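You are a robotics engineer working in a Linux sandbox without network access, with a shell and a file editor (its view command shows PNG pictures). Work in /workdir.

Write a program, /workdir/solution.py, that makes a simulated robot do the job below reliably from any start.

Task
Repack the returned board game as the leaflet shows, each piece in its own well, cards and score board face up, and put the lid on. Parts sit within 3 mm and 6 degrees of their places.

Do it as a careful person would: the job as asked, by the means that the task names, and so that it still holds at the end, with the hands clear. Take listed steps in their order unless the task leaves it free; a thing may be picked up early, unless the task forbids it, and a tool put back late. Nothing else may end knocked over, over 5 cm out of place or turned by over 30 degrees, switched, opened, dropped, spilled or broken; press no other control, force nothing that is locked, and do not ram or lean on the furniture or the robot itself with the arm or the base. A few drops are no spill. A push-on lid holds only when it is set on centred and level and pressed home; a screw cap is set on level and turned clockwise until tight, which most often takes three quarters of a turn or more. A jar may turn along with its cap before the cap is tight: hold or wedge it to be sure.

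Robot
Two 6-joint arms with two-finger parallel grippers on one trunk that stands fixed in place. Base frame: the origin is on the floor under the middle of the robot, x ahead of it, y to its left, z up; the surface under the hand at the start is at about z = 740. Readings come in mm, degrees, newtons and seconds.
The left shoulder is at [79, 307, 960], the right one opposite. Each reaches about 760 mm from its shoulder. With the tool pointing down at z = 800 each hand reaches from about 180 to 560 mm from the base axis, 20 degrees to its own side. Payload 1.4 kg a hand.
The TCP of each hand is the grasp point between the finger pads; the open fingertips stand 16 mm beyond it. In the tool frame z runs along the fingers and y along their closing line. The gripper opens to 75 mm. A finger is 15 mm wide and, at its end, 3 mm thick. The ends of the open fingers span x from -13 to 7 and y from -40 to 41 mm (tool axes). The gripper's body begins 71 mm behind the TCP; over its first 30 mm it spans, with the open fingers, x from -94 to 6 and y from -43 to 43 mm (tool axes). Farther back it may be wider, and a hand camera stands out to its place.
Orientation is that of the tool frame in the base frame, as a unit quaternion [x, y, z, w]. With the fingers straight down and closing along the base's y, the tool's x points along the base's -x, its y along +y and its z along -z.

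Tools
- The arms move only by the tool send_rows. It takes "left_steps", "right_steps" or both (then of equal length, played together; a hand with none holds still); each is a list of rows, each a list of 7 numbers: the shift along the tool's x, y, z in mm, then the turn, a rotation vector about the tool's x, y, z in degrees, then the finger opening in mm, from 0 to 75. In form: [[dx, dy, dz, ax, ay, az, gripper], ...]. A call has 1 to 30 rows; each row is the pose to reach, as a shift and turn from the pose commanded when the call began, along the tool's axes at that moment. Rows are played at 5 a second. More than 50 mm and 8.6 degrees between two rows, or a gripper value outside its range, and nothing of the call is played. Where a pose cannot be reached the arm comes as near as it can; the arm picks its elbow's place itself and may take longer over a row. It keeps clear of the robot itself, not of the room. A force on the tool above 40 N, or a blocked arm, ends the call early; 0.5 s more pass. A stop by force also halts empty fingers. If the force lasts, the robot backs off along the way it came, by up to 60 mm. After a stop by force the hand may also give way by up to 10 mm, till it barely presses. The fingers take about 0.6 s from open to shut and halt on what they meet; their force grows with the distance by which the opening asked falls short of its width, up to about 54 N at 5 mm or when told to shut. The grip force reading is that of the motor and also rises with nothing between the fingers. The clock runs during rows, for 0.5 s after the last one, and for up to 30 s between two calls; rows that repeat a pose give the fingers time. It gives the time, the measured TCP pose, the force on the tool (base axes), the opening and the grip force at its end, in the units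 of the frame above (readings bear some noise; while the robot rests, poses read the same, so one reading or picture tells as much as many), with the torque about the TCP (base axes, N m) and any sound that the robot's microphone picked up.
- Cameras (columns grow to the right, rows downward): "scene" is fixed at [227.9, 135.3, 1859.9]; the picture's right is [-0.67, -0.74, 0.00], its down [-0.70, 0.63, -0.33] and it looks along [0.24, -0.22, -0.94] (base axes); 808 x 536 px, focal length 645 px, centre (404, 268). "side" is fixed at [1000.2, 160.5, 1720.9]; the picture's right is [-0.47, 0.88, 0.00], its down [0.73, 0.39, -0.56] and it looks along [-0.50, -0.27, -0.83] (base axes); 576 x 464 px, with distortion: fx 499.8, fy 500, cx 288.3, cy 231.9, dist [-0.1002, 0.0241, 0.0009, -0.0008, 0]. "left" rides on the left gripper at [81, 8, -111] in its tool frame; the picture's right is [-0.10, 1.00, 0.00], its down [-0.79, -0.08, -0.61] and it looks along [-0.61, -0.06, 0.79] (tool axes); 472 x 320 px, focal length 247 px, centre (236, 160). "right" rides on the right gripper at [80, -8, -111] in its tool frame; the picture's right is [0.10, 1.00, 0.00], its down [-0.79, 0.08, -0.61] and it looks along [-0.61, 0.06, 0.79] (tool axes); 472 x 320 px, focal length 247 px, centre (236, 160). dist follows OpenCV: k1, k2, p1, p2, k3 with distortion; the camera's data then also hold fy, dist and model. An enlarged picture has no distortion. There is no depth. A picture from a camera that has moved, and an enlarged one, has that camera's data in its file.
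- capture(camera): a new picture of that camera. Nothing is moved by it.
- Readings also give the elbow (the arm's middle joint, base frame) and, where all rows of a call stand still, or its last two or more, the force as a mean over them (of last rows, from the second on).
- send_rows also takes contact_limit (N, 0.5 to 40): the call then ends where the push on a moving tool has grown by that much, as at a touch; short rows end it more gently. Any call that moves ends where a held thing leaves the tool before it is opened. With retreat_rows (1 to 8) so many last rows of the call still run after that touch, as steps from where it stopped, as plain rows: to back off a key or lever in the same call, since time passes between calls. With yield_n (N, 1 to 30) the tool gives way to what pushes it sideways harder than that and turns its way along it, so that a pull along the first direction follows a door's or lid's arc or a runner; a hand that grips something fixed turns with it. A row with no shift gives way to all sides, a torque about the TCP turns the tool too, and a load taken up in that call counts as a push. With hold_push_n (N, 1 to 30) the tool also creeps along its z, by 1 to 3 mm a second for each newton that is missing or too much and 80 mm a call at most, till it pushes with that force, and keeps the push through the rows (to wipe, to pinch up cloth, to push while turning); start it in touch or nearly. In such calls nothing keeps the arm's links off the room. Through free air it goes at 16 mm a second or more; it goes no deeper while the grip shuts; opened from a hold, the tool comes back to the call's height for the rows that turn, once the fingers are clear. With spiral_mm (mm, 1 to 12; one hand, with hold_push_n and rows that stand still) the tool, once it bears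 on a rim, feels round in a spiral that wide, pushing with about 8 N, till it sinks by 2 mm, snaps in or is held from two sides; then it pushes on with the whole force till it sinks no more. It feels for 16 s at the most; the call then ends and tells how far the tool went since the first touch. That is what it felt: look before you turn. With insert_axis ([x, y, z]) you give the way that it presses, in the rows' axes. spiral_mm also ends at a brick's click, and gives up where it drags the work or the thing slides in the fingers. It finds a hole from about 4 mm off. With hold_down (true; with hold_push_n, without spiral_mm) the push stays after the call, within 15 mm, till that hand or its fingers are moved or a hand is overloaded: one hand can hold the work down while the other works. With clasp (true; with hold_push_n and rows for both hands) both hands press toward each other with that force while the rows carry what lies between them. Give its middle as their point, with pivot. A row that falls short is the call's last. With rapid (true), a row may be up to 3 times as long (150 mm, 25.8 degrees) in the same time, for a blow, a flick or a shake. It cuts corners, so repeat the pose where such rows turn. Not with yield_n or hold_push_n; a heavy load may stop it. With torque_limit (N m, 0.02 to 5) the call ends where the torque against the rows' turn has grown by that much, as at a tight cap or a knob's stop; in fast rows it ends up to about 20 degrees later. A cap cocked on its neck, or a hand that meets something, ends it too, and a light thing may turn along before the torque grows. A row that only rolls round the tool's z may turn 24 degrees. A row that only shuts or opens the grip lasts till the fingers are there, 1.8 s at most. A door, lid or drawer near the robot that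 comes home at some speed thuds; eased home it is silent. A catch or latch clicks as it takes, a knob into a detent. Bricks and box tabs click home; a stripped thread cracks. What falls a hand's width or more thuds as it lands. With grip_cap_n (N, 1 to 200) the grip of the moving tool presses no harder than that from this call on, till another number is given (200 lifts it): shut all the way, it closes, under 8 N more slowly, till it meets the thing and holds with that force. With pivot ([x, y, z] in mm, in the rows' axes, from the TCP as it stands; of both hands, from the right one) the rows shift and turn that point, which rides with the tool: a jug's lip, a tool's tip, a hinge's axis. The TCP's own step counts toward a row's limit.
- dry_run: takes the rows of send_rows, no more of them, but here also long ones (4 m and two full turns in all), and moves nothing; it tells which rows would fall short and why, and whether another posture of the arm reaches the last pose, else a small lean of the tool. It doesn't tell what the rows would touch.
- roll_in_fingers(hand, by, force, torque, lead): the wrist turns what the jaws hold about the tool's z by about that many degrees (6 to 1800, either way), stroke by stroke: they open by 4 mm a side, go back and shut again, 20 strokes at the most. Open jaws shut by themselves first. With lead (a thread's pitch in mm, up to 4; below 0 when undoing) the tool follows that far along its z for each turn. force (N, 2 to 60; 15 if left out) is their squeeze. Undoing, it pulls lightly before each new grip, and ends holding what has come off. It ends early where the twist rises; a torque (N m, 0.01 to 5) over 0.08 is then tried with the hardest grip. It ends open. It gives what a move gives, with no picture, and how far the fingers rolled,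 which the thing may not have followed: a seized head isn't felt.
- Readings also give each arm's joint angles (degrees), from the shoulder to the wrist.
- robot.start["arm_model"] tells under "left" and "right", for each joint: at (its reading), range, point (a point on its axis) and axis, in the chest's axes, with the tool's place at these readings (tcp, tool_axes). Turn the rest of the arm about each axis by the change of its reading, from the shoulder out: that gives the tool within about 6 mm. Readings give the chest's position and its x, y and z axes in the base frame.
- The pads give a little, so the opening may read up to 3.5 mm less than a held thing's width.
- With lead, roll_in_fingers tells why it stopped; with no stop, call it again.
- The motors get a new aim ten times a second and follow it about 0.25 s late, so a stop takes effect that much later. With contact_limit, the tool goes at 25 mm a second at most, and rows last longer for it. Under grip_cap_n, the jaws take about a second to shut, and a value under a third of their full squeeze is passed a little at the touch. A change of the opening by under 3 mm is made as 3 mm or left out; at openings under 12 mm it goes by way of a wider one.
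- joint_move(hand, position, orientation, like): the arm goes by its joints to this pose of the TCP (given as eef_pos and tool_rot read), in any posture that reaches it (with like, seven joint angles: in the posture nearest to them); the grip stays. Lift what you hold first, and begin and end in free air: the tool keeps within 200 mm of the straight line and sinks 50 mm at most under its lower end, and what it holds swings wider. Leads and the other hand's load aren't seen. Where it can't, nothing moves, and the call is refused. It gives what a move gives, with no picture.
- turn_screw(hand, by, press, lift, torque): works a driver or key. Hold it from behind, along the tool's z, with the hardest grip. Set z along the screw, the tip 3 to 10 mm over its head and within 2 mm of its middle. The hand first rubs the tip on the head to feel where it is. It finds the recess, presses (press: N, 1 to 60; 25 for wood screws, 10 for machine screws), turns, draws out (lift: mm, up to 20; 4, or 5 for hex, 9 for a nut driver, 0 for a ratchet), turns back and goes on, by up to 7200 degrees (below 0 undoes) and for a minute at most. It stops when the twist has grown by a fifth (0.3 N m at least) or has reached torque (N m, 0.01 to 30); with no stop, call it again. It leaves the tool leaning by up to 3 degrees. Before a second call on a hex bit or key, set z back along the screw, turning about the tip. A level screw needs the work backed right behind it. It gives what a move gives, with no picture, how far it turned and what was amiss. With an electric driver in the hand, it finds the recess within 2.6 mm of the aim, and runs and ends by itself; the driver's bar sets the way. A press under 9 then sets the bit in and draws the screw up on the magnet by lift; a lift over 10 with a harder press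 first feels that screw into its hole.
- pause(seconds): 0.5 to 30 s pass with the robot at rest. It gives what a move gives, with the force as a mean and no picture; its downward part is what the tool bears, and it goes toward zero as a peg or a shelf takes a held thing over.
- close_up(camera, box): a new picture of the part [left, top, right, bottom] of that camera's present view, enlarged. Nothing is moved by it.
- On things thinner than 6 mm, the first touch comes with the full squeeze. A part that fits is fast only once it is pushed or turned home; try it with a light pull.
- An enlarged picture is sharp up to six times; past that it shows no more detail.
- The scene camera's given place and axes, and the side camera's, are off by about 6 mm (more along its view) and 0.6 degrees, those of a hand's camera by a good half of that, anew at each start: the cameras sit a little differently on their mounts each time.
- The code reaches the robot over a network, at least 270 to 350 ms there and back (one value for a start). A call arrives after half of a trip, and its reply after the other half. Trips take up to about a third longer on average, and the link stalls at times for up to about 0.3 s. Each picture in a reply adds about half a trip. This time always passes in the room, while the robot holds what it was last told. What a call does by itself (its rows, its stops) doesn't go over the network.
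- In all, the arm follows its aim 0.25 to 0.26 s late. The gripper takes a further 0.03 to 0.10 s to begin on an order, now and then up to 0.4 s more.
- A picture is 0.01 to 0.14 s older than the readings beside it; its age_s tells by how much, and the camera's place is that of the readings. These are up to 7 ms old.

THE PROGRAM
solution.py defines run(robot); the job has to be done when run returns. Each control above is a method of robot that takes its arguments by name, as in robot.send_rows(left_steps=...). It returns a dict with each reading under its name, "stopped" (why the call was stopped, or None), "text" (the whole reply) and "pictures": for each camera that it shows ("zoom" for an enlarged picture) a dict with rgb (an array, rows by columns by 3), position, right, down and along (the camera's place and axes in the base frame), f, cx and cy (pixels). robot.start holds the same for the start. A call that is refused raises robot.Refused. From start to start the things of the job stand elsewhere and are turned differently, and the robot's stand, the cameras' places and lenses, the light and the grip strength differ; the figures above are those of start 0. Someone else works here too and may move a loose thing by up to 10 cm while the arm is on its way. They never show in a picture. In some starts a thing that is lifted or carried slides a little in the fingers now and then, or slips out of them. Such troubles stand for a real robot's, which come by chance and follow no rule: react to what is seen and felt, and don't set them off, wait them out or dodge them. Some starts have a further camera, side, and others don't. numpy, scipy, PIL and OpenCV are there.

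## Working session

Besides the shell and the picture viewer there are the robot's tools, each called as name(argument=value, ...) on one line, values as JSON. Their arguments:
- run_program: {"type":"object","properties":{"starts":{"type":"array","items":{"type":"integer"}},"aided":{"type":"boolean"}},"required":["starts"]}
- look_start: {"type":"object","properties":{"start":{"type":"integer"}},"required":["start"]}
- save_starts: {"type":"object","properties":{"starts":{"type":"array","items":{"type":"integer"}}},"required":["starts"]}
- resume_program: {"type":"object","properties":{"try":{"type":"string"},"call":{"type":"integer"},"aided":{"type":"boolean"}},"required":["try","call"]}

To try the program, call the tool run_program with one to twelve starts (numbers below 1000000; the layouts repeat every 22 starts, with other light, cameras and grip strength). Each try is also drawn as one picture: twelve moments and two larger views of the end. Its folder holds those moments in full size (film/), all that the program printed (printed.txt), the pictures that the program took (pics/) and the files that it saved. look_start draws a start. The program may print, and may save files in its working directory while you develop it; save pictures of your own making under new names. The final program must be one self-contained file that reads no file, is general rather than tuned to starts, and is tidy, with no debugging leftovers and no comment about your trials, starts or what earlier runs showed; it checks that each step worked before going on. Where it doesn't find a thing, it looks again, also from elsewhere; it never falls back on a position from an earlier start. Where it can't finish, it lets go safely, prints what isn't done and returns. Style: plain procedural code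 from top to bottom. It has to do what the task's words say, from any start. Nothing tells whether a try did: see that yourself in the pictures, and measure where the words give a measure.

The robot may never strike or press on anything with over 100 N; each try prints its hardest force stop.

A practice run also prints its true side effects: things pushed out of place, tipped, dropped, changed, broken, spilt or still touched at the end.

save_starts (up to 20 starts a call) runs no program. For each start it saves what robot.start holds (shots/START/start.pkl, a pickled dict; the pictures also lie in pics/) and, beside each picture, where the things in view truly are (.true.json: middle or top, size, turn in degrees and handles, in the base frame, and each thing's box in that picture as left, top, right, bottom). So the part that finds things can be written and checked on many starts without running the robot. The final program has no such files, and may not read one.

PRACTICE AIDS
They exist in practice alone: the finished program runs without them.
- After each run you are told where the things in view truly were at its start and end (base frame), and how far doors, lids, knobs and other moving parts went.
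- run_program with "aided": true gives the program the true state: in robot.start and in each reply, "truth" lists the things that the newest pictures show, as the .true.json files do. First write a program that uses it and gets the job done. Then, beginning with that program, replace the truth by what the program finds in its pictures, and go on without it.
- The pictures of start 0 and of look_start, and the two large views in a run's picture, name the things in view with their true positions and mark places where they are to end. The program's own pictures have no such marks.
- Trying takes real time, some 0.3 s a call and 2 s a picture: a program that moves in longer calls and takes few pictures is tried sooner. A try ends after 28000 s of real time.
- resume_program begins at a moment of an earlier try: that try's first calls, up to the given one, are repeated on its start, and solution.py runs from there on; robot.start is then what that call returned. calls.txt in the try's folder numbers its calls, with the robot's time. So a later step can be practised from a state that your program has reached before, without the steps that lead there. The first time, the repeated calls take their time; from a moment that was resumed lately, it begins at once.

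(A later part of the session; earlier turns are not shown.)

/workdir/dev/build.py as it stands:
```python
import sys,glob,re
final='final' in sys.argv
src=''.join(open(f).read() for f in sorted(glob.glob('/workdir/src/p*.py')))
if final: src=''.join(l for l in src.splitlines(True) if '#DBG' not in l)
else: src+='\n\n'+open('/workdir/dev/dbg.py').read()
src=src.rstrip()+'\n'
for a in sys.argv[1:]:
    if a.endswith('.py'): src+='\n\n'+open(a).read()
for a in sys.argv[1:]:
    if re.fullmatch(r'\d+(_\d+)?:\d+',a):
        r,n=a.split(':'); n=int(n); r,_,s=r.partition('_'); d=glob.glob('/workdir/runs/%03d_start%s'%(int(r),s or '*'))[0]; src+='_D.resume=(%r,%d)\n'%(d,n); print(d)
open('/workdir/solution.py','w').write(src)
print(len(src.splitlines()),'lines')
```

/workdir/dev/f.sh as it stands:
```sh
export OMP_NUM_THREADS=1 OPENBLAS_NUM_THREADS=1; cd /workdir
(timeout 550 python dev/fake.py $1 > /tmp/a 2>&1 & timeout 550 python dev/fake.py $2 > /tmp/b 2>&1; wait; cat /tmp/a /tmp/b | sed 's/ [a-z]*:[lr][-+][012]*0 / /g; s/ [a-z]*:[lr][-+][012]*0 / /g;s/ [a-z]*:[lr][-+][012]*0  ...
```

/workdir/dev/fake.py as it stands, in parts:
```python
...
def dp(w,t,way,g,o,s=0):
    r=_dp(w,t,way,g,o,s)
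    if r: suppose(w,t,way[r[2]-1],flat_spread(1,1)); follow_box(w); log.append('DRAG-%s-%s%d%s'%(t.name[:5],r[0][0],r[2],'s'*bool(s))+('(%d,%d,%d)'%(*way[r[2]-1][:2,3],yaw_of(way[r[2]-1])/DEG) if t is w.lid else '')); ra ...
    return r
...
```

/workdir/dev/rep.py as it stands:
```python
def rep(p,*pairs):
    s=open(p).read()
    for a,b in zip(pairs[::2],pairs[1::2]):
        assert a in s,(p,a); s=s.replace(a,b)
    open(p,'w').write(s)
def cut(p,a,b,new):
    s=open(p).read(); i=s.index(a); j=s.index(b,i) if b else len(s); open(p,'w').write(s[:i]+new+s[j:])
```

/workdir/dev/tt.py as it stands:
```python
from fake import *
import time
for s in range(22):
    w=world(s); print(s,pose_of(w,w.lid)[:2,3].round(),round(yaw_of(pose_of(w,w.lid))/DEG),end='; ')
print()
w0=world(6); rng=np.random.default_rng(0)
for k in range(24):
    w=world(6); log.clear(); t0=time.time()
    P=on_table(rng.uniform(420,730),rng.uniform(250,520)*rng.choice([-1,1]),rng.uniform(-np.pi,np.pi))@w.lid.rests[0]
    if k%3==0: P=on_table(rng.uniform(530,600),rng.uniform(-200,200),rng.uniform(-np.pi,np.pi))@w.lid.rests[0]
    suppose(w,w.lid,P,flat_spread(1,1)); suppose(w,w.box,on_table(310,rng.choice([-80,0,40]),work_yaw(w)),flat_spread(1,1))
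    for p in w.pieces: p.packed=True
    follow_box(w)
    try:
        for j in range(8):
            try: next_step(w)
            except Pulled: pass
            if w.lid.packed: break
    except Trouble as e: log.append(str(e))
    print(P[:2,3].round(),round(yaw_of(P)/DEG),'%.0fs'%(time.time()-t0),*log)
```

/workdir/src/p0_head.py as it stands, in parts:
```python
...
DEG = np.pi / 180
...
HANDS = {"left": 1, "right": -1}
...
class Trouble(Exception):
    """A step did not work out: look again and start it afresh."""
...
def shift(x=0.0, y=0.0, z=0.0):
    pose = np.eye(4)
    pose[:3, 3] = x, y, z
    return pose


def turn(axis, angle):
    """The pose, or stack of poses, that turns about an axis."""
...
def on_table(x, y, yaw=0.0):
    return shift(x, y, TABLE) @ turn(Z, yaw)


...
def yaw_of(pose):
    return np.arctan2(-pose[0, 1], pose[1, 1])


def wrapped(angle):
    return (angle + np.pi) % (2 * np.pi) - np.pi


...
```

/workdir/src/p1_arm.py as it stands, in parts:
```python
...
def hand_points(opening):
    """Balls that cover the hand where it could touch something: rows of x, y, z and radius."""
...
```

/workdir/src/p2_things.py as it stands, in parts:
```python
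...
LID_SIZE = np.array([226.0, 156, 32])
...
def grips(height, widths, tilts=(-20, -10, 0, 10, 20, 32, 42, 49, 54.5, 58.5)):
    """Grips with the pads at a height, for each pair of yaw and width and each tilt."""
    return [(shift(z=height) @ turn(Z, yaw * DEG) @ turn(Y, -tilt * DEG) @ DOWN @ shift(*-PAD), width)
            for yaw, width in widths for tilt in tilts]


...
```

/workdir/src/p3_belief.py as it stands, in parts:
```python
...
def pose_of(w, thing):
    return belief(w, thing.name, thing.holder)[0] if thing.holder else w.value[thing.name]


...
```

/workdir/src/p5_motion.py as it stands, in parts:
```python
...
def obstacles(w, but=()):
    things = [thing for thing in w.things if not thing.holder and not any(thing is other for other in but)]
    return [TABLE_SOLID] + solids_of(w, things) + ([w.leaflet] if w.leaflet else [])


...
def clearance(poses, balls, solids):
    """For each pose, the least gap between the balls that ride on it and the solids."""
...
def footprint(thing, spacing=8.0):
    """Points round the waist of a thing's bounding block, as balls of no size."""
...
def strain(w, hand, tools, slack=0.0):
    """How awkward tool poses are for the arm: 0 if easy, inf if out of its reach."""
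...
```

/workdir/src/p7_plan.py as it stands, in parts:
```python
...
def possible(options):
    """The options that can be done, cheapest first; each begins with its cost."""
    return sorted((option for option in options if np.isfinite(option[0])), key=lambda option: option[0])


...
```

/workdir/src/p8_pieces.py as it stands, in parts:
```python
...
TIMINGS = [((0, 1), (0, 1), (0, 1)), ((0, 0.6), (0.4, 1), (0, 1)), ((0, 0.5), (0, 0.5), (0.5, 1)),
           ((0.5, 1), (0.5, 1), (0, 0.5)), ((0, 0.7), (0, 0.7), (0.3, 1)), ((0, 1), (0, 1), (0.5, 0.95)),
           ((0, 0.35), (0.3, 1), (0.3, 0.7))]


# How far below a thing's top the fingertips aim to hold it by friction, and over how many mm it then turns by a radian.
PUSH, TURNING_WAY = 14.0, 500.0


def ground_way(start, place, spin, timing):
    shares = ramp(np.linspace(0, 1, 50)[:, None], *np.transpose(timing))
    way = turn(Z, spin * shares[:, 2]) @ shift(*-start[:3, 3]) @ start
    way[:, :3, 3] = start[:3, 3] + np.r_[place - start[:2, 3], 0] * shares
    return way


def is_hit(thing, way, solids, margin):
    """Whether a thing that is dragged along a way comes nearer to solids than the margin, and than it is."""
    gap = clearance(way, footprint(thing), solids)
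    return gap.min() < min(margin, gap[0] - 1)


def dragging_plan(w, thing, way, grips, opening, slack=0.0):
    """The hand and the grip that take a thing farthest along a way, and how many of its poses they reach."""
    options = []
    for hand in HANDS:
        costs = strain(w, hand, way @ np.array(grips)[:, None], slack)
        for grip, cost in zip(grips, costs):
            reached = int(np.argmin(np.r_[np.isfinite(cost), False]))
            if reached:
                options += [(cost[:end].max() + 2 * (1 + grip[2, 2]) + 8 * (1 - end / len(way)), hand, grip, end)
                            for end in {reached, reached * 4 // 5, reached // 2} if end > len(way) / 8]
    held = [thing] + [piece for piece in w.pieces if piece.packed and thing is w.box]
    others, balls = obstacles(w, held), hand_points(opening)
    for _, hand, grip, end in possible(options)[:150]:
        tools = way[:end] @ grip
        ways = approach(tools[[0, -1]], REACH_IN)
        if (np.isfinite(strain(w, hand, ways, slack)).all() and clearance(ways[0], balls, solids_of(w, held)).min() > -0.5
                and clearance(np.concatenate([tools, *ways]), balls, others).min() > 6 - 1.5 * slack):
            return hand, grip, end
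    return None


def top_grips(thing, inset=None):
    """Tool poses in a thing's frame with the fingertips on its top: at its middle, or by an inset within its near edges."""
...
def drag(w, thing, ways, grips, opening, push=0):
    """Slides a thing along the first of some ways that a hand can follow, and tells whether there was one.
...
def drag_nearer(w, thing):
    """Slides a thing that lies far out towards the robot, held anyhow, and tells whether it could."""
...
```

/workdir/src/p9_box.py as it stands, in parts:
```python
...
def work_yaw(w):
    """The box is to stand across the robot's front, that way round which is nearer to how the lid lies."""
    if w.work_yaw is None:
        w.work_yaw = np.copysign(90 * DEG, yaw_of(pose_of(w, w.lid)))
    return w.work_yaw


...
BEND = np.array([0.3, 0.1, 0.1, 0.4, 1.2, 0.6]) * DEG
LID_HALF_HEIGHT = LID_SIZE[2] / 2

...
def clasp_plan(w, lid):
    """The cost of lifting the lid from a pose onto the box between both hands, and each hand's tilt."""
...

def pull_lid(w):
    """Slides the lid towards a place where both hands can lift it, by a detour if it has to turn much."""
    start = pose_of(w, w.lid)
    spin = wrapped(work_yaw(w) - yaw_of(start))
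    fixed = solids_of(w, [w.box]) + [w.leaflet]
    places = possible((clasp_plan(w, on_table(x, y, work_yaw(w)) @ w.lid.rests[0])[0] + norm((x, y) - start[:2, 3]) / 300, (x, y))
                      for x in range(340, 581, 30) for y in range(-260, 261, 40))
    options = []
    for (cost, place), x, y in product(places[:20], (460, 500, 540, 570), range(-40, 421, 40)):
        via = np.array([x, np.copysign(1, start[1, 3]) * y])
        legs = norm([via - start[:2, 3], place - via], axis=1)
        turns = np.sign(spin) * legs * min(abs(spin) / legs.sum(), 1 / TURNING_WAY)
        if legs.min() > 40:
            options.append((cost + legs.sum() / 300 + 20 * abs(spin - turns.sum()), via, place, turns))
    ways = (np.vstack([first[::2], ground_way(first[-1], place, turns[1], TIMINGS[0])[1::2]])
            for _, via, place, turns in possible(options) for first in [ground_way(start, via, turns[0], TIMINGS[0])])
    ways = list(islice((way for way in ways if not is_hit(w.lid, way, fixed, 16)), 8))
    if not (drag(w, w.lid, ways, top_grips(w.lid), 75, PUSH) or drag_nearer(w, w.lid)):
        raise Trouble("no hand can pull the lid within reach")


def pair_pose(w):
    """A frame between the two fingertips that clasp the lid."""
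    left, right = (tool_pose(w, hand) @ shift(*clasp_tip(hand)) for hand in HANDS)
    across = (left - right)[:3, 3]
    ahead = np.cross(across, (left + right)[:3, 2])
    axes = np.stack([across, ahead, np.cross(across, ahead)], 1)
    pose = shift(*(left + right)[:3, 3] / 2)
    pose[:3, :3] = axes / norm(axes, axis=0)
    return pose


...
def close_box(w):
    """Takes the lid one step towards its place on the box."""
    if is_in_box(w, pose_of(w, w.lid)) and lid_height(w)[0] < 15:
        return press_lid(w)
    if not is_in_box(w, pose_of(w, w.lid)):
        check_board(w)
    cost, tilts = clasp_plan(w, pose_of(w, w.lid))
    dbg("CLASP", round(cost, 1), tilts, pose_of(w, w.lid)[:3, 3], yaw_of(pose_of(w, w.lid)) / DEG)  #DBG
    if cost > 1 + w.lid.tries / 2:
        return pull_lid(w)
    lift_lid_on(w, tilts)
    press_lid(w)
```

resume_program(try="040_start28", call=648)

```text
start 28: the program ran to its end; ended at 1357 s after 120 calls; force stops 0; side effects: none; picture: runs/042_start28/film.png
truly, at the start (base frame, mm): blue game box middle [372.0, -287.0, 764.0], turned -81.0 degrees; game pawn middle [362.0, -112.0, 756.0], turned -17.0 degrees; game pawn middle [521.0, 123.0, 756.0], turned 120.0 degrees; game pawn middle [503.0, 59.0, 756.0], turned -139.0 degrees; game pawn middle [691.0, 314.0, 756.0], turned 8.0 degrees; game die middle [452.0, 58.0, 749.0], turned 158.0 degrees; game die middle [414.0, 156.0, 749.0], turned 163.0 degrees; sand timer middle [279.0, 95.0, 775.0], turned 60.0 degrees; token tub middle [653.0, -84.0, 753.0], turned 166.0 degrees; card pack middle [540.0, -44.0, 749.0], turned 20.0 degrees; card pack middle [662.0, 228.0, 749.0], turned 80.0 degrees; score board middle [473.0, -489.0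, 746.0], turned 175.0 degrees; picture lid middle [716.0, -501.0, 756.0], turned 61.0 degrees
truly, at the end (base frame, mm): blue game box middle [314.0, -46.0, 764.0], turned 90.0 degrees; game pawn middle [355.0, -131.0, 761.0], turned -89.0 degrees; game pawn middle [357.0, -100.0, 761.0], turned -136.0 degrees; game pawn middle [356.0, -69.0, 761.0], turned -169.0 degrees; game pawn middle [356.0, -38.0, 761.0], turned -96.0 degrees; game die middle [363.0, 0.0, 762.0], turned 179.0 degrees; game die middle [363.0, 36.0, 762.0], turned -90.0 degrees; sand timer middle [331.0, 15.0, 761.0], turned -180.0 degrees; card pack middle [281.0, -110.0, 763.0], turned 89.0 degrees; card pack middle [282.0, -32.0, 763.0], turned -90.0 degrees; score board middle [281.0, -45.0, 778.0], turned 89.0 degrees; picture lid middle [315.0, -46.0, 774.0], turned 90.0 degrees
The game is packed and its lid is on.
```

```bash
cd /workdir && grep "DRAG\|CLASP\|play\|HOME" runs/042_start28/log.txt | cut -c1-200; python dev/build.py
```

```text
CLASP inf {'left': 0, 'right': 0} [ 526.21 -107.05  756.04] 68.91512287398639 t=0/3
DRAG lid right 50 [ 526.21 -107.05] [ 490. -100.] 90 [-3.14 -1.81 32.89] -150 10.0 t=0/3
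  play right t=1133 err [  8.33 -12.7   13.18] F [-2.4, -5.8, 20.0] 
  play right t=1135 err [  8.33 -12.5   13.18] F [-2.4, -7.5, 19.8] 
DRAGGED True [ 498.32 -115.47] 77 t=1143/17
CLASP inf {'left': 0, 'right': 0} [ 498.34 -115.46  756.13] 77.3577069535998 t=1143/19
DRAG lid right 50 [ 498.34 -115.46] [ 490. -100.] 90 [-0.01 -0.03 33.27] -105 22.0 t=1143/20
DRAGGED True [ 514.23 -100.47] 83 t=1173/31
CLASP inf {'left': 0, 'right': 0} [ 514.24 -100.46  756.21] 82.49817750000466 t=1173/34
DRAG lid right 50 [ 514.24 -100.46] [ 490. -100.] 90 [ 3.5   0.94 32.89] 15 10.0 t=1173/35
  play right t=1198 err [  8.54 -17.39  13.27] F [6.7, -0.9, 17.4] 
  play right t=1199 err [  8.54 -17.39  13.37] F [5.7, -1.4, 17.8] 
DRAGGED True [ 496.65 -118.45] 84 t=1209/51
CLASP inf {'left': 0, 'right': 0} [ 496.67 -118.46  756.27] 83.7725453806967 t=1209/53
DRAG lid right 50 [ 496.67 -118.46] [ 490. -100.] 90 [ 0.03  0.   33.27] 0 22.0 t=1209/54
  play right t=1231 err [19.85  5.76 14.13] F [7.2, -2.2, 15.8] 
DRAGGED True [505.99 -98.69] 88 t=1241/67
CLASP 1.9 {'left': 12, 'right': 0} [506.01 -98.7  756.34] 87.90217642800708 t=1241/69
  play left t=1272 err [ 0.72 12.22  2.28] F [-10.8, 10.1, 4.8] 
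  play left t=1279 err [-1.58 12.32 -0.53] F [-12.3, 10.9, -1.0] 
  play left t=1346 err [-3.34 -2.05 10.74] F [1.2, 1.8, 18.3] 
HOME 0.9698966507277191 0.10860498271596247 t=1356/139
2499 lines
```

```bash
cd /workdir && cat > dev/e.py <<'E'
from rep import *
rep('src/p8_pieces.py','''# How far below a thing's top the fingertips aim to hold it by friction, and over how many mm it then turns by a radian.
PUSH, TURNING_WAY = 14.0, 500.0


''','''# How far below a thing's top the fingertips aim, to hold it by friction.
PUSH = 14.0


''','''(0.3, 0.7))]


# How''','''(0.3, 0.7))]
# How''')
cut('src/p9_box.py','def pull_lid(','def pair_pose(','''def shove_lid(w, spin):
    """Turns the lid by shoving a side near its end with the shut fingers, and tells whether it could."""
    start, options = pose_of(w, w.lid), []
    fingers = np.array([pose @ shift(z=-6) for pose, _ in grips(0, [(yaw, 0) for yaw in range(0, 360, 20)], (0, 20, 35, 50))])
    for quarter, most in product(range(4), np.array([40, 22, 10]) * DEG):
        side, (depth, length) = turn(Z, quarter * 90 * DEG), np.roll(LID_SIZE[:2] / 2, quarter)
        lever, angle = -np.sign(spin) * (length - 16), np.clip(spin, -most, most)
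        pivot = start @ side @ shift(y=-LID_GYRATION ** 2 / lever)
        way = pivot @ turn(Z, np.linspace(0, angle + np.copysign(2 * DEG, spin), 50)) @ inv(pivot) @ start
        tools = side @ shift(-depth - 10, lever) @ fingers
        tools = tools[clearance(tools, hand_points(0), [(np.eye(4), LID_SIZE / 2)]) > 3]
        x, y = way[-1][:2, 3]
        if 330 < x < max(660, start[0, 3]) and abs(y) < 520 and not is_hit(w.lid, way, obstacles(w, [w.lid])[1:], 25):
            options.append((np.hypot(x - 500, y / 2) / 100 + 6 * abs(spin - angle), way, tools))
    return any(drag(w, w.lid, [way], tools, 0) for _, way, tools in possible(options))


def bring_lid(w):
    """Turns or pulls the lid towards a place where both hands can lift it, even if it ends a little askew."""
    start = pose_of(w, w.lid)
    spin = wrapped(work_yaw(w) - yaw_of(start))
    if abs(spin) > 12 * DEG and shove_lid(w, spin):
        return
    options = []
    for x, y in product(range(340, 581, 30), range(-260, 261, 40)):
        ways = [ground_way(start, np.array([x, y]), np.clip(spin, -15 * DEG, 15 * DEG), timing) for timing in TIMINGS[:2]]
        costs = [clasp_plan(w, on_table(x + 10, y, work_yaw(w) + askew * DEG) @ w.lid.rests[0])[0] for askew in (-7, 7)]
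        length = norm((x, y) - start[:2, 3])
        if length > 50 and np.isfinite(min(costs)):
            options += [(np.minimum(costs, 5).sum() + length / 500, way) for way in ways
                        if not is_hit(w.lid, way, obstacles(w, [w.lid])[1:], 16)][:1]
    if not (drag(w, w.lid, [way for _, way in possible(options)[:8]], top_grips(w.lid), 75, PUSH) or drag_nearer(w, w.lid)):
        raise Trouble("no hand can pull the lid within reach")


''')
rep('src/p9_box.py','return pull_lid(w)','return bring_lid(w)','LID_HALF_HEIGHT = LID_SIZE[2] / 2','LID_HALF_HEIGHT, LID_GYRATION = LID_SIZE[2] / 2, 125.0')
rep('dev/fake.py',"'DRAG-%s-%s%d%s'%(t.name[:5],","'DRAG-%s-%s%d%s'%(t.name[:5] if o else 'shove',")
E
PYTHONPATH=dev python dev/e.py && python dev/build.py && sed -i '/^for s in range(22)/,/^print()/d' dev/tt.py && python dev/tt.py | sed 's/DRAG-//g'
```

```text
2511 lines
[587. 165.] 38 2s shove-l50(653,245,62) lid-l50(430,180,77) shove-l50(470,176,92) LID 1.8 [0, 12]
[646. 397.] 114 2s shove-l50(625,506,88) lid-l50(490,60,90) LID 0.5 [12, 12]
[421. 481.] 83 2s lid-l50(490,60,90) LID 0.5 [12, 12]
[ 560. -189.] -135 3s shove-l25s(508,-262,-114) shove-r50(530,-148,-88) lid-r50(490,-60,-90) LID 0.5 [12, 12]
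[ 628. -425.] -42 6s lid-r50(539,-405,-41) shove-r50(437,-458,-83) lid-r50(490,-60,-90) LID 0.5 [12, 12]
[ 729. -515.] 54 5s lid-r50(643,-487,54) lid-r50(490,-60,69) shove-r50(506,38,92) LID 0.5 [12, 12]
[567. -76.] -5 6s shove-l9(565,-86,-9) shove-l7s(564,-90,-10) shove-l7s(563,-94,-11) lid-r50(536,-180,-11) shove-r50(525,-212,-23) no hand can pull the lid within reach
[696. 502.] 26 8s lid-l50(609,474,25) shove-l50(650,421,49) lid-l50(520,20,64) shove-r50(543,136,92) lid-l50(490,60,90) LID 0.5 [12, 12]
[520. 410.] -39 2s shove-l50(610,254,-81) lid-l50(490,60,-90) LID 0.5 [12, 12]
[588. 115.] -94 2s lid-l50(490,20,-90) LID 0.5 [12, 12]
[692. 266.] -126 6s lid-l50(601,270,-125) shove-l50(554,114,-88) lid-l50(490,20,-90) LID 0.5 [12, 12]
[560. 465.] -161 2s shove-l50(633,376,-119) shove-l50(654,424,-107) shove-l50s(643,340,-88) lid-l50(490,60,-90) LID 0.5 [12, 12]
[551.  69.] -108 0s shove-l50(538,-18,-88) LID 0.5 [12, 12]
[712. 349.] 46 8s lid-l50(622,341,46) shove-l50(649,321,58) lid-l50(430,180,73) shove-l50(481,173,92) lid-l50(490,60,90) LID 0.5 [12, 12]
[ 707. -369.] 0 9s lid-r50(617,-359,0) lid-r50(430,-140,-15) shove-r25(454,-88,-35) shove-r40(366,26,-69)
[562. 103.] -1 2s shove-l50(547,37,-24) no hand can pull the lid within reach
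[ 584. -462.] 84 2s lid-r50(490,-60,90) LID 0.5 [12, 12]
[ 640. -502.] 82 2s lid-r50(490,-60,90) LID 0.5 [12, 12]
[599. 183.] -126 2s shove-l50(549,24,-88) lid-l50(490,20,-89) LID 0.5 [12, 12]
[ 722. -490.] -7 8s lid-r50(635,-465,-7) shove-r50(642,-432,-19) lid-r50(430,-220,-34) shove-r50(533,-368,-76) shove-r50(525,-299,-92) lid-r50(490,-60,-89) LID 0.5 [12, 12]
[ 492. -467.] -84 2s lid-r50(490,-60,-90) LID 0.5 [12, 12]
[581.  46.] -170 6s lid-l50(524,115,-169) no hand can pull the lid within reach
[ 643. -254.] 5 3s shove-r50(649,-287,16) lid-r50(430,-140,31) shove-r50(539,3,73) shove-l50(529,-76,92) LID 1.0 [12, 12]
[ 708. -268.] -156 9s lid-r50(618,-272,-155) shove-r50(657,-326,-131) lid-r50(430,-140,-116) shove-r50(508,-157,-88) lid-r50(490,-60,-90) LID 0.5 [12, 12]
```

```bash
cd /workdir && cat > dev/e.py <<'E'
from rep import *
rep('src/p8_pieces.py','''    """Whether a thing that is dragged along a way comes nearer to solids than the margin, and than it is."""
    gap = clearance(way, footprint(thing), solids)
    return gap.min() < min(margin, gap[0] - 1)
''','''    """Whether a thing that is dragged along a way comes nearer to a solid than the margin, and than it is."""
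    balls = footprint(thing)
    return any(gap.min() < min(margin, gap[0] - 1) for gap in (clearance(way, balls, [solid]) for solid in solids))
''')
cut('src/p9_box.py','def bring_lid(','def pair_pose(','''def bring_lid(w):
    """Takes the lid one step towards a place where both hands can lift it, even if it ends a little askew.

    If it has to turn much and there is no room for that, it is first pulled into the open.
    """
    start = pose_of(w, w.lid)
    spin = wrapped(work_yaw(w) - yaw_of(start))
    if abs(spin) < 12 * DEG:
        places = [(sum(min(clasp_plan(w, on_table(x + 10, y, work_yaw(w) + askew * DEG) @ w.lid.rests[0])[0], 5)
                       for askew in (-7, 7)), (x, y)) for x, y in product(range(340, 581, 30), range(-260, 261, 40))]
    elif shove_lid(w, spin):
        return
    else:
        places = [(np.hypot(x - 490, abs(y) - 350) / 100, (x, y)) for x, y in product(range(430, 581, 30), range(-420, 421, 70))]
    places = possible((cost + norm(place - start[:2, 3]) / 500, np.array(place)) for cost, place in places
                      if cost < 10 and norm(place - start[:2, 3]) > 50)
    ways = (ground_way(start, place, spin * (abs(spin) < 12 * DEG), timing) for _, place in places for timing in LID_TIMINGS)
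    ways = list(islice((way for way in ways if not is_hit(w.lid, way, obstacles(w, [w.lid])[1:], 16)), 12))
    if not (drag(w, w.lid, ways, top_grips(w.lid), 75, PUSH) or drag_nearer(w, w.lid)):
        raise Trouble("no hand can pull the lid within reach")


''')
rep('src/p9_box.py','LID_HALF_HEIGHT, LID_GYRATION = LID_SIZE[2] / 2, 125.0','LID_HALF_HEIGHT, LID_GYRATION = LID_SIZE[2] / 2, 125.0\nLID_TIMINGS = TIMINGS[:2] + [((0.4, 1), (0, 0.6), (0, 1))]')
E
PYTHONPATH=dev python dev/e.py && python dev/build.py && sed -i 's/range(24)/range(45)/; s/    print(P\[:2,3\]/    if len(log)>3 or "LID" not in log[-1]: print(P[:2,3]/' dev/tt.py && python dev/tt.py | sed 's/DRAG-//g'
```

```text
2516 lines
[587. 165.] 38 2s shove-l50(653,245,62) lid-l50(490,350,62) shove-l50(461,224,91) lid-l50(490,60,90) LID 0.5 [12, 12]
[ 560. -189.] -135 2s shove-l25s(508,-262,-114) shove-r50(530,-148,-88) lid-r50(490,-60,-90) LID 0.5 [12, 12]
[ 628. -425.] -42 2s lid-r50(490,-350,-41) shove-r50(592,-297,-83) lid-r50(490,-60,-90) LID 0.5 [12, 12]
[ 729. -515.] 54 3s lid-r50(643,-487,54) lid-r50(490,-350,54) shove-r50(537,-193,92) lid-r50(490,-60,90) LID 0.5 [12, 12]
[567. -76.] -5 2s shove-l9(565,-86,-9) shove-l7s(564,-90,-10) shove-l7s(563,-94,-11) lid-r50(490,-350,-11) shove-r50(552,-253,-53) shove-r50(600,-410,-92) lid-r50(490,-60,-89) LID 0.5 [12, 12]
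[696. 502.] 26 4s lid-l50(609,474,25) shove-l50(650,421,49) lid-l50(490,350,49) shove-l50(598,311,91) lid-l50(490,60,90) LID 0.5 [12, 12]
[692. 266.] -126 4s lid-l50(601,270,-125) shove-l50(554,114,-88) lid-l50(490,20,-90) LID 0.5 [12, 12]
[560. 465.] -161 2s shove-l50(633,376,-119) shove-l50(654,424,-107) shove-l50s(643,340,-88) lid-l50(490,60,-90) LID 0.5 [12, 12]
[712. 349.] 46 4s lid-l50(622,341,46) shove-l50(649,321,58) lid-l50(490,350,58) shove-l50(452,209,91) lid-l50(490,60,90) LID 0.5 [12, 12]
[ 707. -369.] 0 4s lid-r50(617,-359,0) lid-r50(490,-350,0) shove-r50(531,-242,-42) shove-r50(428,-294,-84) lid-r50(490,-60,-90) LID 0.5 [12, 12]
[562. 103.] -1 2s shove-l50(547,37,-24) lid-l50(490,350,-24) shove-l50(572,430,-66) shove-l50(592,322,-92) lid-l50(490,60,-90) LID 0.5 [12, 12]
[ 722. -490.] -7 3s lid-r50(635,-465,-7) shove-r50(642,-432,-19) lid-r50(490,-350,-19) shove-r50(564,-261,-61) shove-r50(533,-131,-92) lid-r50(490,-60,-90) LID 0.5 [12, 12]
[581.  46.] -170 2s lid-l50(490,350,-169) shove-l50(549,251,-127) shove-l50(602,414,-88) lid-l50(490,60,-90) LID 0.5 [12, 12]
[ 643. -254.] 5 2s shove-r50(649,-287,16) lid-r50(490,-350,16) shove-r50(419,-258,58) shove-l14(441,-269,67) shove-r50(509,-282,92) lid-r50(490,-60,90) LID 0.5 [12, 12]
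[ 708. -268.] -156 4s lid-r50(618,-272,-155) shove-r50(657,-326,-131) lid-r50(490,-350,-131) shove-r50(554,-181,-89) lid-r50(490,-60,-89) LID 0.5 [12, 12]
[ 548. -103.] 140 2s lid-r50(490,-350,139) shove-r50(591,-294,97) lid-r50(490,-60,89) LID 0.5 [12, 12]
[490. 284.] 31 1s shove-l50(581,212,73) shove-l50(570,130,92) lid-l50(490,20,90) LID 0.5 [12, 12]
[556.  21.] 34 2s lid-l50(490,350,33) shove-l50(584,283,75) shove-l50(576,212,92) lid-l50(490,60,90) LID 0.5 [12, 12]
[683. 289.] 148 2s lid-l50(490,350,147) shove-l50(397,281,105) shove-l50(446,287,88) lid-l50(490,60,89) LID 0.5 [12, 12]
[549.  81.] 160 2s lid-l50(490,350,159) shove-l50(413,263,117) shove-l50(494,281,87) lid-l50(490,60,90) LID 0.5 [12, 12]
[566. -62.] 178 1s shove-l8(564,-79,172) shove-l8s(561,-95,166) lid-r50(490,-350,166) shove-r50(555,-255,124) shove-r50(512,-104,88) LID 1.7 [12, 12]
[ 580. -133.] -38 2s lid-r50(490,-350,-37) shove-r50(588,-289,-79) lid-r50(490,-60,-89) LID 0.5 [12, 12]
[702. 402.] -110 4s lid-l50(613,387,-110) shove-l50(598,292,-88) lid-l50(490,60,-90) LID 0.5 [12, 12]
[ 583. -391.] 173 2s shove-r50s(529,-493,131) shove-r50(588,-460,107) shove-r50(576,-376,88) lid-r50(490,-60,90) LID 0.5 [12, 12]
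[628. 303.] 37 2s shove-l50(651,277,48) lid-l50(490,350,48) shove-l50(598,310,90) lid-l50(490,60,90) LID 0.5 [12, 12]
[536. -42.] 134 2s shove-r50(562,-21,122) shove-r50(523,123,88) lid-l50(490,60,89) LID 0.5 [12, 12]
[ 566. -496.] 150 2s shove-r50(611,-447,125) shove-r50(640,-430,113) shove-r50(656,-480,101) lid-r50(490,-60,90) LID 0.5 [12, 12]
[ 459. -270.] 133 2s shove-l10(480,-296,125) shove-r50(526,-449,87) lid-r50(490,-60,90) LID 0.5 [12, 12]
```

```bash
cd /workdir && cat > dev/e.py <<'E'
from rep import *
rep('src/p8_pieces.py','''    options = []
    for hand in HANDS:
        costs = strain(w, hand, way @''','''    options, least = [], len(way) / (8 if thing is w.box else 1.5)
    for hand in HANDS:
        costs = strain(w, hand, way @''','if end > len(way) / 8]','if end > least]')
rep('src/p9_box.py','np.array([40, 22, 10]) * DEG','(40 * DEG, 22 * DEG)')
E
PYTHONPATH=dev python dev/e.py && python dev/build.py 40_28:648
```

```text
/workdir/runs/040_start28
2517 lines
```

resume_program(try="040_start28", call=648)

```text
start 28: the program ran to its end; ended at 1262 s after 83 calls; force stops 0; side effects: none; picture: runs/043_start28/film.png
truly, at the start (base frame, mm): blue game box middle [372.0, -287.0, 764.0], turned -81.0 degrees; game pawn middle [362.0, -112.0, 756.0], turned -17.0 degrees; game pawn middle [521.0, 123.0, 756.0], turned 120.0 degrees; game pawn middle [503.0, 59.0, 756.0], turned -139.0 degrees; game pawn middle [691.0, 314.0, 756.0], turned 8.0 degrees; game die middle [452.0, 58.0, 749.0], turned 158.0 degrees; game die middle [414.0, 156.0, 749.0], turned 163.0 degrees; sand timer middle [279.0, 95.0, 775.0], turned 60.0 degrees; token tub middle [653.0, -84.0, 753.0], turned 166.0 degrees; card pack middle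 [540.0, -44.0, 749.0], turned 20.0 degrees; card pack middle [662.0, 228.0, 749.0], turned 80.0 degrees; score board middle [473.0, -489.0, 746.0], turned 175.0 degrees; picture lid middle [716.0, -501.0, 756.0], turned 61.0 degrees
truly, at the end (base frame, mm): blue game box middle [316.0, -47.0, 764.0], turned 90.0 degrees; game pawn middle [358.0, -133.0, 761.0], turned -89.0 degrees; game pawn middle [359.0, -101.0, 761.0], turned -137.0 degrees; game pawn middle [358.0, -70.0, 761.0], turned -169.0 degrees; game pawn middle [358.0, -39.0, 761.0], turned -96.0 degrees; game die middle [366.0, 0.0, 762.0], turned 180.0 degrees; game die middle [366.0, 36.0, 762.0], turned -90.0 degrees; sand timer middle [333.0, 15.0, 761.0], turned -180.0 degrees; card pack middle [283.0, -111.0, 763.0], turned 90.0 degrees; card pack middle [285.0, -33.0, 763.0], turned -90.0 degrees; score board middle [283.0, -45.0, 778.0], turned 90.0 degrees; picture lid middle [318.0, -47.0, 774.0], turned 90.0 degrees
The game is packed and its lid is on.
```

```bash
cd /workdir && grep "DRAG\|CLASP\|play\|HOME" runs/043_start28/log.txt | cut -c1-200; python dev/build.py
```

```text
CLASP inf {'left': 0, 'right': 0} [ 526.21 -107.05  756.04] 68.91512287398639 t=0/2
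DRAG lid right 50 [ 526.21 -107.05] [542.93  -7.59] 92 [-124.59  -52.96   13.11] -80 35.0 t=0/2
DRAGGED True [532.64 -16.07] 91 t=1144/16
CLASP 0.7 {'left': 12, 'right': 12} [532.66 -16.07 756.17] 91.37489185231794 t=1144/18
  play left t=1251 err [-2.22 -0.95 10.57] F [1.0, -1.8, 21.1] 
HOME 1.0516301669067616 0.04781626043962628 t=1260/85
2516 lines
```

run_program(starts=[32,39,38,43,29,50])

```text
start 32: the program ran to its end; ended at 1133 s after 732 calls; force stops 0; side effects: none; picture: runs/044_start32/film.png
truly, at the start (base frame, mm): blue game box middle [470.0, -142.0, 764.0], turned 42.0 degrees; game pawn middle [437.0, 148.0, 756.0], turned 125.0 degrees; game pawn middle [253.0, 137.0, 756.0], turned 3.0 degrees; game pawn middle [513.0, 27.0, 756.0], turned 54.0 degrees; game pawn middle [376.0, 306.0, 756.0], turned -91.0 degrees; game die middle [440.0, 50.0, 749.0], turned 127.0 degrees; game die middle [464.0, 191.0, 749.0], turned 163.0 degrees; sand timer middle [647.0, 234.0, 775.0], turned -30.0 degrees; token tub middle [423.0, 359.0, 753.0], turned 83.0 degrees; card pack middle [664.0, -36.0, 749.0], turned -175.0 degrees; card pack middle [550.0, 179.0, 749.0], turned -80.0 degrees; score board middle [441.0, -396.0, 746.0], turned -76.0 degrees; picture lid middle [704.0, -444.0, 756.0], turned 15.0 degrees
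truly, at the end (base frame, mm): blue game box middle [314.0, -2.0, 764.0], turned 90.0 degrees; game pawn middle [355.0, -86.0, 761.0], turned 170.0 degrees; game pawn middle [355.0, -55.0, 761.0], turned -163.0 degrees; game pawn middle [356.0, -25.0, 761.0], turned 113.0 degrees; game pawn middle [356.0, 5.0, 761.0], turned 178.0 degrees; game die middle [363.0, 44.0, 762.0], turned 90.0 degrees; game die middle [363.0, 81.0, 762.0], turned -90.0 degrees; sand timer middle [330.0, 60.0, 761.0], turned 0.0 degrees; token tub middle [281.0, 78.0, 759.0], turned 51.0 degrees; card pack middle [281.0, -64.0, 763.0], turned -90.0 degrees; card pack middle [281.0, 12.0, 763.0], turned 89.0 degrees; score board middle [281.0, -2.0, 778.0], turned 89.0 degrees; picture lid middle [506.0, -354.0, 756.0], turned 14.0 degrees
Trouble: a move ended early: stopped in row 11 (right hand): the held thing left the tool; the commanded pose is now the measured one.
Trouble: the orange cards is not where it was.
Trouble: a move ended early: stopped in row 4 (right hand): the held thing left the tool; the commanded pose is now the measured one.
Trouble: the lid is not where it was.
Trouble: the lid is not where it was.
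Trouble: the lid is not where it was.
Trouble: the lid is not where it was.
Trouble: the lid is not where it was.
Trouble: the lid is not where it was.
Trouble: the lid is not where it was.
Not done: lid.

start 39: the program ran to its end; ended at 1369 s after 794 calls; force stops 0; side effects: none; picture: runs/044_start39/film.png
truly, at the start (base frame, mm): blue game box middle [367.0, -105.0, 764.0], turned -176.0 degrees; game pawn middle [371.0, 92.0, 756.0], turned 12.0 degrees; game pawn middle [485.0, 182.0, 756.0], turned -90.0 degrees; game pawn middle [509.0, 400.0, 756.0], turned 33.0 degrees; game pawn middle [687.0, 315.0, 756.0], turned 107.0 degrees; game die middle [581.0, 435.0, 749.0], turned -102.0 degrees; game die middle [417.0, 313.0, 749.0], turned 108.0 degrees; sand timer middle [347.0, 47.0, 775.0], turned 155.0 degrees; token tub middle [547.0, 64.0, 753.0], turned -79.0 degrees; card pack middle [629.0, -71.0, 749.0], turned 77.0 degrees; card pack middle [639.0, 141.0, 749.0], turned 46.0 degrees; score board middle [607.0, -209.0, 746.0], turned -17.0 degrees; picture lid middle [589.0, -393.0, 756.0], turned -165.0 degrees
truly, at the end (base frame, mm): blue game box middle [313.0, -40.0, 764.0], turned -90.0 degrees; game pawn middle [269.0, 45.0, 761.0], turned -121.0 degrees; game pawn middle [269.0, 14.0, 761.0], turned -178.0 degrees; game pawn middle [271.0, -18.0, 761.0], turned -116.0 degrees; game pawn middle [270.0, -48.0, 761.0], turned 35.0 degrees; game die middle [264.0, -123.0, 765.0], turned -180.0 degrees; sand timer middle [296.0, -103.0, 761.0], turned 0.0 degrees; token tub middle [346.0, -118.0, 759.0], turned -152.0 degrees; card pack middle [344.0, 24.0, 763.0], turned 91.0 degrees; card pack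 middle [345.0, -53.0, 763.0], turned -90.0 degrees; score board middle [346.0, -39.0, 778.0], turned -90.0 degrees; picture lid middle [315.0, -40.0, 774.0], turned -90.0 degrees
Trouble: the second die is no longer in its well.
Trouble: a move ended early: stopped in row 5 (right hand): the held thing left the tool; the commanded pose is now the measured one.
Trouble: the score board is not seen in the fingers.
Trouble: a move ended early: stopped in row 1 (right hand): the held thing left the tool; the commanded pose is now the measured one.
The game is packed and its lid is on.

start 38: the program ran to its end; ended at 587 s after 338 calls; force stops 0; side effects: none; picture: runs/044_start38/film.png
truly, at the start (base frame, mm): blue game box middle [450.0, -35.0, 764.0], turned -144.0 degrees; game pawn middle [664.0, 83.0, 756.0], turned 70.0 degrees; game pawn middle [414.0, -206.0, 756.0], turned 125.0 degrees; game pawn middle [262.0, 66.0, 756.0], turned -75.0 degrees; game pawn middle [483.0, 129.0, 756.0], turned -15.0 degrees; game die middle [641.0, -65.0, 749.0], turned 82.0 degrees; game die middle [753.0, 172.0, 749.0], turned 48.0 degrees; sand timer middle [640.0, 377.0, 775.0], turned -121.0 degrees; token tub middle [411.0, 186.0, 753.0], turned -132.0 degrees; card pack middle [477.0, 348.0, 749.0], turned 139.0 degrees; card pack middle [572.0, 203.0, 749.0], turned -31.0 degrees; score board middle [429.0, -398.0, 746.0], turned 92.0 degrees; picture lid middle [575.0, -357.0, 756.0], turned -102.0 degrees
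truly, at the end (base frame, mm): blue game box middle [311.0, -1.0, 764.0], turned -91.0 degrees; game pawn middle [404.0, 201.0, 756.0], turned 71.0 degrees; game pawn middle [414.0, -206.0, 756.0], turned 125.0 degrees; game pawn middle [401.0, 279.0, 756.0], turned -74.0 degrees; game pawn middle [483.0, 129.0, 756.0], turned -15.0 degrees; game die middle [641.0, -65.0, 749.0], turned 82.0 degrees; game die middle [753.0, 172.0, 749.0], turned 48.0 degrees; sand timer middle [293.0, -63.0, 761.0], turned -1.0 degrees; token tub middle [344.0, -78.0, 759.0], turned -104.0 degrees; card pack middle [343.0, 63.0, 763.0], turned 89.0 degrees; card pack middle [342.0, -15.0, 763.0], turned -91.0 degrees; score board middle [429.0, -398.0, 746.0], turned 92.0 degrees; picture lid middle [575.0, -357.0, 756.0], turned -102.0 degrees
Trouble: no hand can grip the first die.
Trouble: a way leads out of reach.
Trouble: no hand can grip the first die.
Trouble: no hand can grip the first die.
Trouble: no hand can grip the first die.
Trouble: no hand can grip the first die.
Trouble: no hand can grip the first die.
Not done: first die, second die, green pawn, red pawn, blue pawn, yellow pawn, score board, lid.

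start 43: the program ran to its end; ended at 1068 s after 630 calls; force stops 0; side effects: none; picture: runs/044_start43/film.png
truly, at the start (base frame, mm): blue game box middle [612.0, -71.0, 764.0], turned 108.0 degrees; game pawn middle [563.0, 271.0, 756.0], turned -51.0 degrees; game pawn middle [342.0, 261.0, 756.0], turned -71.0 degrees; game pawn middle [571.0, 193.0, 756.0], turned -146.0 degrees; game pawn middle [428.0, -125.0, 756.0], turned -142.0 degrees; game die middle [523.0, 240.0, 749.0], turned -137.0 degrees; game die middle [422.0, 60.0, 749.0], turned 156.0 degrees; sand timer middle [631.0, 289.0, 775.0], turned -141.0 degrees; token tub middle [514.0, 333.0, 753.0], turned -103.0 degrees; card pack middle [713.0, 303.0, 749.0], turned 139.0 degrees; card pack middle [543.0, 432.0, 749.0], turned 86.0 degrees; score board middle [309.0, -149.0, 746.0], turned 77.0 degrees; picture lid middle [572.0, -397.0, 756.0], turned -85.0 degrees
truly, at the end (base frame, mm): blue game box middle [315.0, 0.0, 764.0], turned -89.0 degrees; game pawn middle [269.0, 85.0, 761.0], turned 146.0 degrees; game pawn middle [270.0, 54.0, 761.0], turned -144.0 degrees; game pawn middle [270.0, 24.0, 761.0], turned 51.0 degrees; game pawn middle [271.0, -9.0, 761.0], turned -69.0 degrees; game die middle [265.0, -82.0, 762.0], turned -89.0 degrees; game die middle [264.0, -46.0, 762.0], turned -179.0 degrees; sand timer middle [298.0, -61.0, 761.0], turned -180.0 degrees; token tub middle [346.0, -76.0, 759.0], turned 124.0 degrees; card pack middle [345.0, 65.0, 763.0], turned 91.0 degrees; card pack middle [346.0, -13.0, 763.0], turned 90.0 degrees; score board middle [346.0, 0.0, 778.0], turned -89.0 degrees; picture lid middle [315.0, -1.0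, 774.0], turned -89.0 degrees
The game is packed and its lid is on.

start 29: the program ran to its end; ended at 1096 s after 629 calls; force stops 0; side effects: none; picture: runs/044_start29/film.png
truly, at the start (base frame, mm): blue game box middle [580.0, -120.0, 764.0], turned 167.0 degrees; game pawn middle [546.0, 90.0, 756.0], turned 152.0 degrees; game pawn middle [377.0, -43.0, 756.0], turned 109.0 degrees; game pawn middle [434.0, 143.0, 756.0], turned 149.0 degrees; game pawn middle [383.0, 257.0, 756.0], turned -129.0 degrees; game die middle [463.0, 36.0, 749.0], turned 137.0 degrees; game die middle [408.0, -157.0, 749.0], turned -93.0 degrees; sand timer middle [515.0, 17.0, 775.0], turned 14.0 degrees; token tub middle [382.0, 142.0, 753.0], turned 11.0 degrees; card pack middle [662.0, 82.0, 749.0], turned -130.0 degrees; card pack middle [520.0, 385.0, 749.0], turned 15.0 degrees; score board middle [302.0, -349.0, 746.0], turned -73.0 degrees; picture lid middle [579.0, -392.0, 756.0], turned -84.0 degrees
truly, at the end (base frame, mm): blue game box middle [325.0, -8.0, 764.0], turned -93.0 degrees; game pawn middle [285.0, 80.0, 761.0], turned -138.0 degrees; game pawn middle [282.0, 18.0, 761.0], turned 101.0 degrees; game pawn middle [280.0, -13.0, 761.0], turned -176.0 degrees; game die middle [270.0, -87.0, 762.0], turned 87.0 degrees; sand timer middle [304.0, -68.0, 761.0], turned 176.0 degrees; token tub middle [351.0, -86.0, 759.0], turned 21.0 degrees; card pack middle [359.0, 55.0, 763.0], turned 87.0 degrees; card pack middle [355.0, -23.0, 763.0], turned -93.0 degrees; score board middle [355.0, -8.0, 778.0], turned -93.0 degrees; picture lid middle [325.0, -7.0, 774.0], turned -93.0 degrees
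Trouble: the tub is not where it was.
Trouble: the tub is not where it was.
Trouble: the tub is not where it was.
The game is packed and its lid is on.

start 50: the program ran to its end; ended at 1493 s after 888 calls; force stops 0; side effects: none; picture: runs/044_start50/film.png
truly, at the start (base frame, mm): blue game box middle [372.0, -287.0, 764.0], turned -81.0 degrees; game pawn middle [362.0, -112.0, 756.0], turned -17.0 degrees; game pawn middle [521.0, 123.0, 756.0], turned 120.0 degrees; game pawn middle [503.0, 59.0, 756.0], turned -139.0 degrees; game pawn middle [691.0, 314.0, 756.0], turned 8.0 degrees; game die middle [452.0, 58.0, 749.0], turned 158.0 degrees; game die middle [414.0, 156.0, 749.0], turned 163.0 degrees; sand timer middle [279.0, 95.0, 775.0], turned 60.0 degrees; token tub middle [653.0, -84.0, 753.0], turned 166.0 degrees; card pack middle [540.0, -44.0, 749.0], turned 20.0 degrees; card pack middle [662.0, 228.0, 749.0], turned 80.0 degrees; score board middle [473.0, -489.0, 746.0], turned 175.0 degrees; picture lid middle [716.0, -501.0, 756.0], turned 61.0 degrees
truly, at the end (base frame, mm): blue game box middle [312.0, -43.0, 764.0], turned 91.0 degrees; game pawn middle [356.0, -127.0, 761.0], turned 117.0 degrees; game pawn middle [357.0, -95.0, 761.0], turned -134.0 degrees; game pawn middle [354.0, -65.0, 761.0], turned -168.0 degrees; game pawn middle [354.0, -34.0, 761.0], turned -110.0 degrees; game die middle [361.0, 4.0, 762.0], turned -178.0 degrees; game die middle [359.0, 41.0, 762.0], turned -179.0 degrees; sand timer middle [327.0, 19.0, 761.0], turned 1.0 degrees; token tub middle [277.0, 34.0, 759.0], turned 2.0 degrees; card pack middle [281.0, -108.0, 763.0], turned 92.0 degrees; card pack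 middle [279.0, -30.0, 763.0], turned -89.0 degrees; score board middle [279.0, -43.0, 778.0], turned 91.0 degrees; picture lid middle [313.0, -44.0, 774.0], turned 91.0 degrees
Trouble: the box is not where it was.
Trouble: the second die is not held so that it can go into its well.
Trouble: the second die is not seen in the fingers.
Trouble: a move ended early: stopped in row 2 (right hand): the held thing left the tool; the commanded pose is now the measured one.
The game is packed and its lid is on.
```

```bash
cd /workdir && cat dev/log.sh; grep -n "TROUBLE\|DRAG\|CLASP\|SLID\|sound\|NEAR" runs/044_start32/log.txt | cut -c1-170 | head -40; grep -n -A8 "CLASP" runs/044_start32/log.txt | tail -22 | cut -c1-190
```

```text
# usage: log.sh run[_start] [grep -v pattern]
r=${1%%_*}; s=${1#*_}; [ "$s" = "$1" ] && s='*'
f=$(ls -d /workdir/runs/$(printf %03d $r)_start$s | head -1)/log.txt
sed -n '/^leaflet\|^== state/,$p' $f | grep -v '^search\|^    [a-z]\|^left off\|^right off\|^leaflet' | grep -v "${2:-@@@}" | sed 's/  */ /g; s/\[ /[/g; s/ \]/]/g; s/\([0-9]\.[0-9][0-9]\)[0-9]*/\1/g' | cut -c1-150
83:DRAG box right 50 [ 467.76 -144.9 ] [310.   0.] 90 [-60. -74.  48.] 0 0.0 t=121/75
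89:DRAGGED True [310.54  -0.12] 90 t=167/95
108:TROUBLE a move ended early: stopped in row 11 (right hand): the held thing left the tool; the commanded pose is now the measured one t=198/108
135:TROUBLE the orange cards is not where it was t=218/118
531:TROUBLE a move ended early: stopped in row 4 (right hand): the held thing left the tool; the commanded pose is now the measured one t=846/459
621:CLASP inf {'left': 0, 'right': 12} [ 700.72 -446.39  756.03] 14.387504728760836 t=944/514
622:DRAG lid right 50 [ 700.72 -446.39] [ 612.99 -426.34] 14 [-92.97  57.98  33.27] -30 22.0 t=944/516
628:DRAGGED True [ 634.83 -432.67] 14 t=971/528
633:CLASP inf {'left': 0, 'right': 12} [ 634.76 -432.64  756.08] 14.019951708215386 t=971/530
634:DRAG lid right 50 [ 634.76 -432.64] [ 490. -350.] 14 [-2.52  2.52 32.9 ] -45 34.0 t=971/530
640:DRAGGED True [ 504.07 -357.69] 13 t=1001/543
645:CLASP inf {'left': 0, 'right': 12} [ 504.05 -357.67  756.1 ] 13.206271799182439 t=1001/545
646:DRAG lid right 50 [ 504.05 -357.67] [ 439.15 -262.18] 55 [ 87.96 -89.59  13.11] 10 35.0 t=1001/545
649:TROUBLE the lid is not where it was t=1009/548
672:CLASP inf {'left': 0, 'right': 12} [ 504.12 -357.69  756.02] 13.211522834341823 t=1019/554
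673:DRAG lid right 50 [ 504.12 -357.69] [ 439.2  -262.21] 55 [ 87.96 -89.59  13.11] 10 35.0 t=1019/554
676:TROUBLE the lid is not where it was t=1028/557
699:CLASP inf {'left': 0, 'right': 12} [ 504.19 -357.65  756.02] 13.230233123645506 t=1038/563
700:DRAG lid right 50 [ 504.19 -357.65] [ 439.25 -262.19] 55 [ 87.96 -89.59  13.11] 10 35.0 t=1038/563
703:TROUBLE the lid is not where it was t=1046/566
726:CLASP inf {'left': 0, 'right': 12} [ 504.19 -357.63  756.02] 13.233842326761803 t=1057/573
727:DRAG lid right 50 [ 504.19 -357.63] [ 439.24 -262.17] 55 [ 87.96 -89.59  13.11] 10 35.0 t=1057/573
730:TROUBLE the lid is not where it was t=1065/576
753:CLASP inf {'left': 0, 'right': 12} [ 504.27 -357.6   756.02] 13.252207666325042 t=1076/583
754:DRAG lid right 50 [ 504.27 -357.6 ] [ 439.29 -262.17] 55 [ 87.96 -89.59  13.11] 10 35.0 t=1076/583
757:TROUBLE the lid is not where it was t=1084/586
780:CLASP inf {'left': 0, 'right': 12} [ 504.36 -357.58  756.01] 13.269835395152656 t=1094/592
781:DRAG lid right 50 [ 504.36 -357.58] [ 439.35 -262.17] 55 [ 87.96 -89.59  13.11] 10 35.0 t=1094/592
784:TROUBLE the lid is not where it was t=1103/595
807:CLASP inf {'left': 0, 'right': 12} [ 504.36 -357.57  756.01] 13.274577757172798 t=1113/601
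808:DRAG lid right 50 [ 504.36 -357.57] [ 439.34 -262.16] 55 [ 87.96 -89.59  13.11] 10 35.0 t=1113/601
811:TROUBLE the lid is not where it was t=1122/605
756-  fit 363 right lid f356 n176 share 0.44 step [-0.05 -5.44  0.37] [0.62 0.28 1.73] chi 4.3 REJECT
757-TROUBLE the lid is not where it was t=1084/586
758-search scene lid [ 505. -360.  756.] -> lid [('lid', [0.78])]
759-  fit 364 scene lid f2082 n287 share 0.84 step [-0.73  2.4   0.03] [ 0.05 -0.01 -0.18] chi 0.5 
760-left off [ 0.02  0.46  0.47  0.49 -1.87  0.41] base [ 7.25  3.83  0.01  0.18 -1.17 -0.01] mount [  80.48    8.14 -109.44] given [  81.33    8.14 -111.15]
761-right off [-0.86  0.53 -0.11  1.32 -2.73 -0.02] base [ 4.21 -4.75  0.38  0.04 -0.8  -0.22] mount [  80.21   -5.58 -114.67] given [  80.93   -7.57 -110.19]
--
780:CLASP inf {'left': 0, 'right': 12} [ 504.36 -357.58  756.01] 13.269835395152656 t=1094/592
781-DRAG lid right 50 [ 504.36 -357.58] [ 439.35 -262.17] 55 [ 87.96 -89.59  13.11] 10 35.0 t=1094/592
782-  again lid [0.1, 0.79] [0.44, 0.45]
783-  fit 367 right lid f356 n173 share 0.45 step [-0.09 -5.19  0.25] [0.62 0.3  1.84] chi 4.2 REJECT
784-TROUBLE the lid is not where it was t=1103/595
785-search scene lid [ 505. -360.  756.] -> lid [('lid', [0.78])]
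786-  fit 368 scene lid f2083 n287 share 0.83 step [-0.65  2.41  0.03] [ 0.04 -0.   -0.16] chi 0.4 
787-left off [ 0.01  0.46  0.47  0.49 -1.87  0.41] base [ 7.19  3.76 -0.    0.18 -1.17 -0.01] mount [  80.48    8.14 -109.44] given [  81.33    8.14 -111.15]
788-right off [-0.85  0.53 -0.11  1.32 -2.73 -0.02] base [ 4.28 -4.83  0.39  0.04 -0.8  -0.21] mount [  80.21   -5.58 -114.67] given [  80.93   -7.57 -110.19]
--
807:CLASP inf {'left': 0, 'right': 12} [ 504.36 -357.57  756.01] 13.274577757172798 t=1113/601
808-DRAG lid right 50 [ 504.36 -357.57] [ 439.34 -262.16] 55 [ 87.96 -89.59  13.11] 10 35.0 t=1113/601
809-  again lid [0.1, 0.78] [0.37, 0.37]
810-  fit 371 right lid f358 n177 share 0.37 step [ 0.01 -5.57  0.47] [0.61 0.24 1.75] chi 4.3 REJECT
811-TROUBLE the lid is not where it was t=1122/605
```

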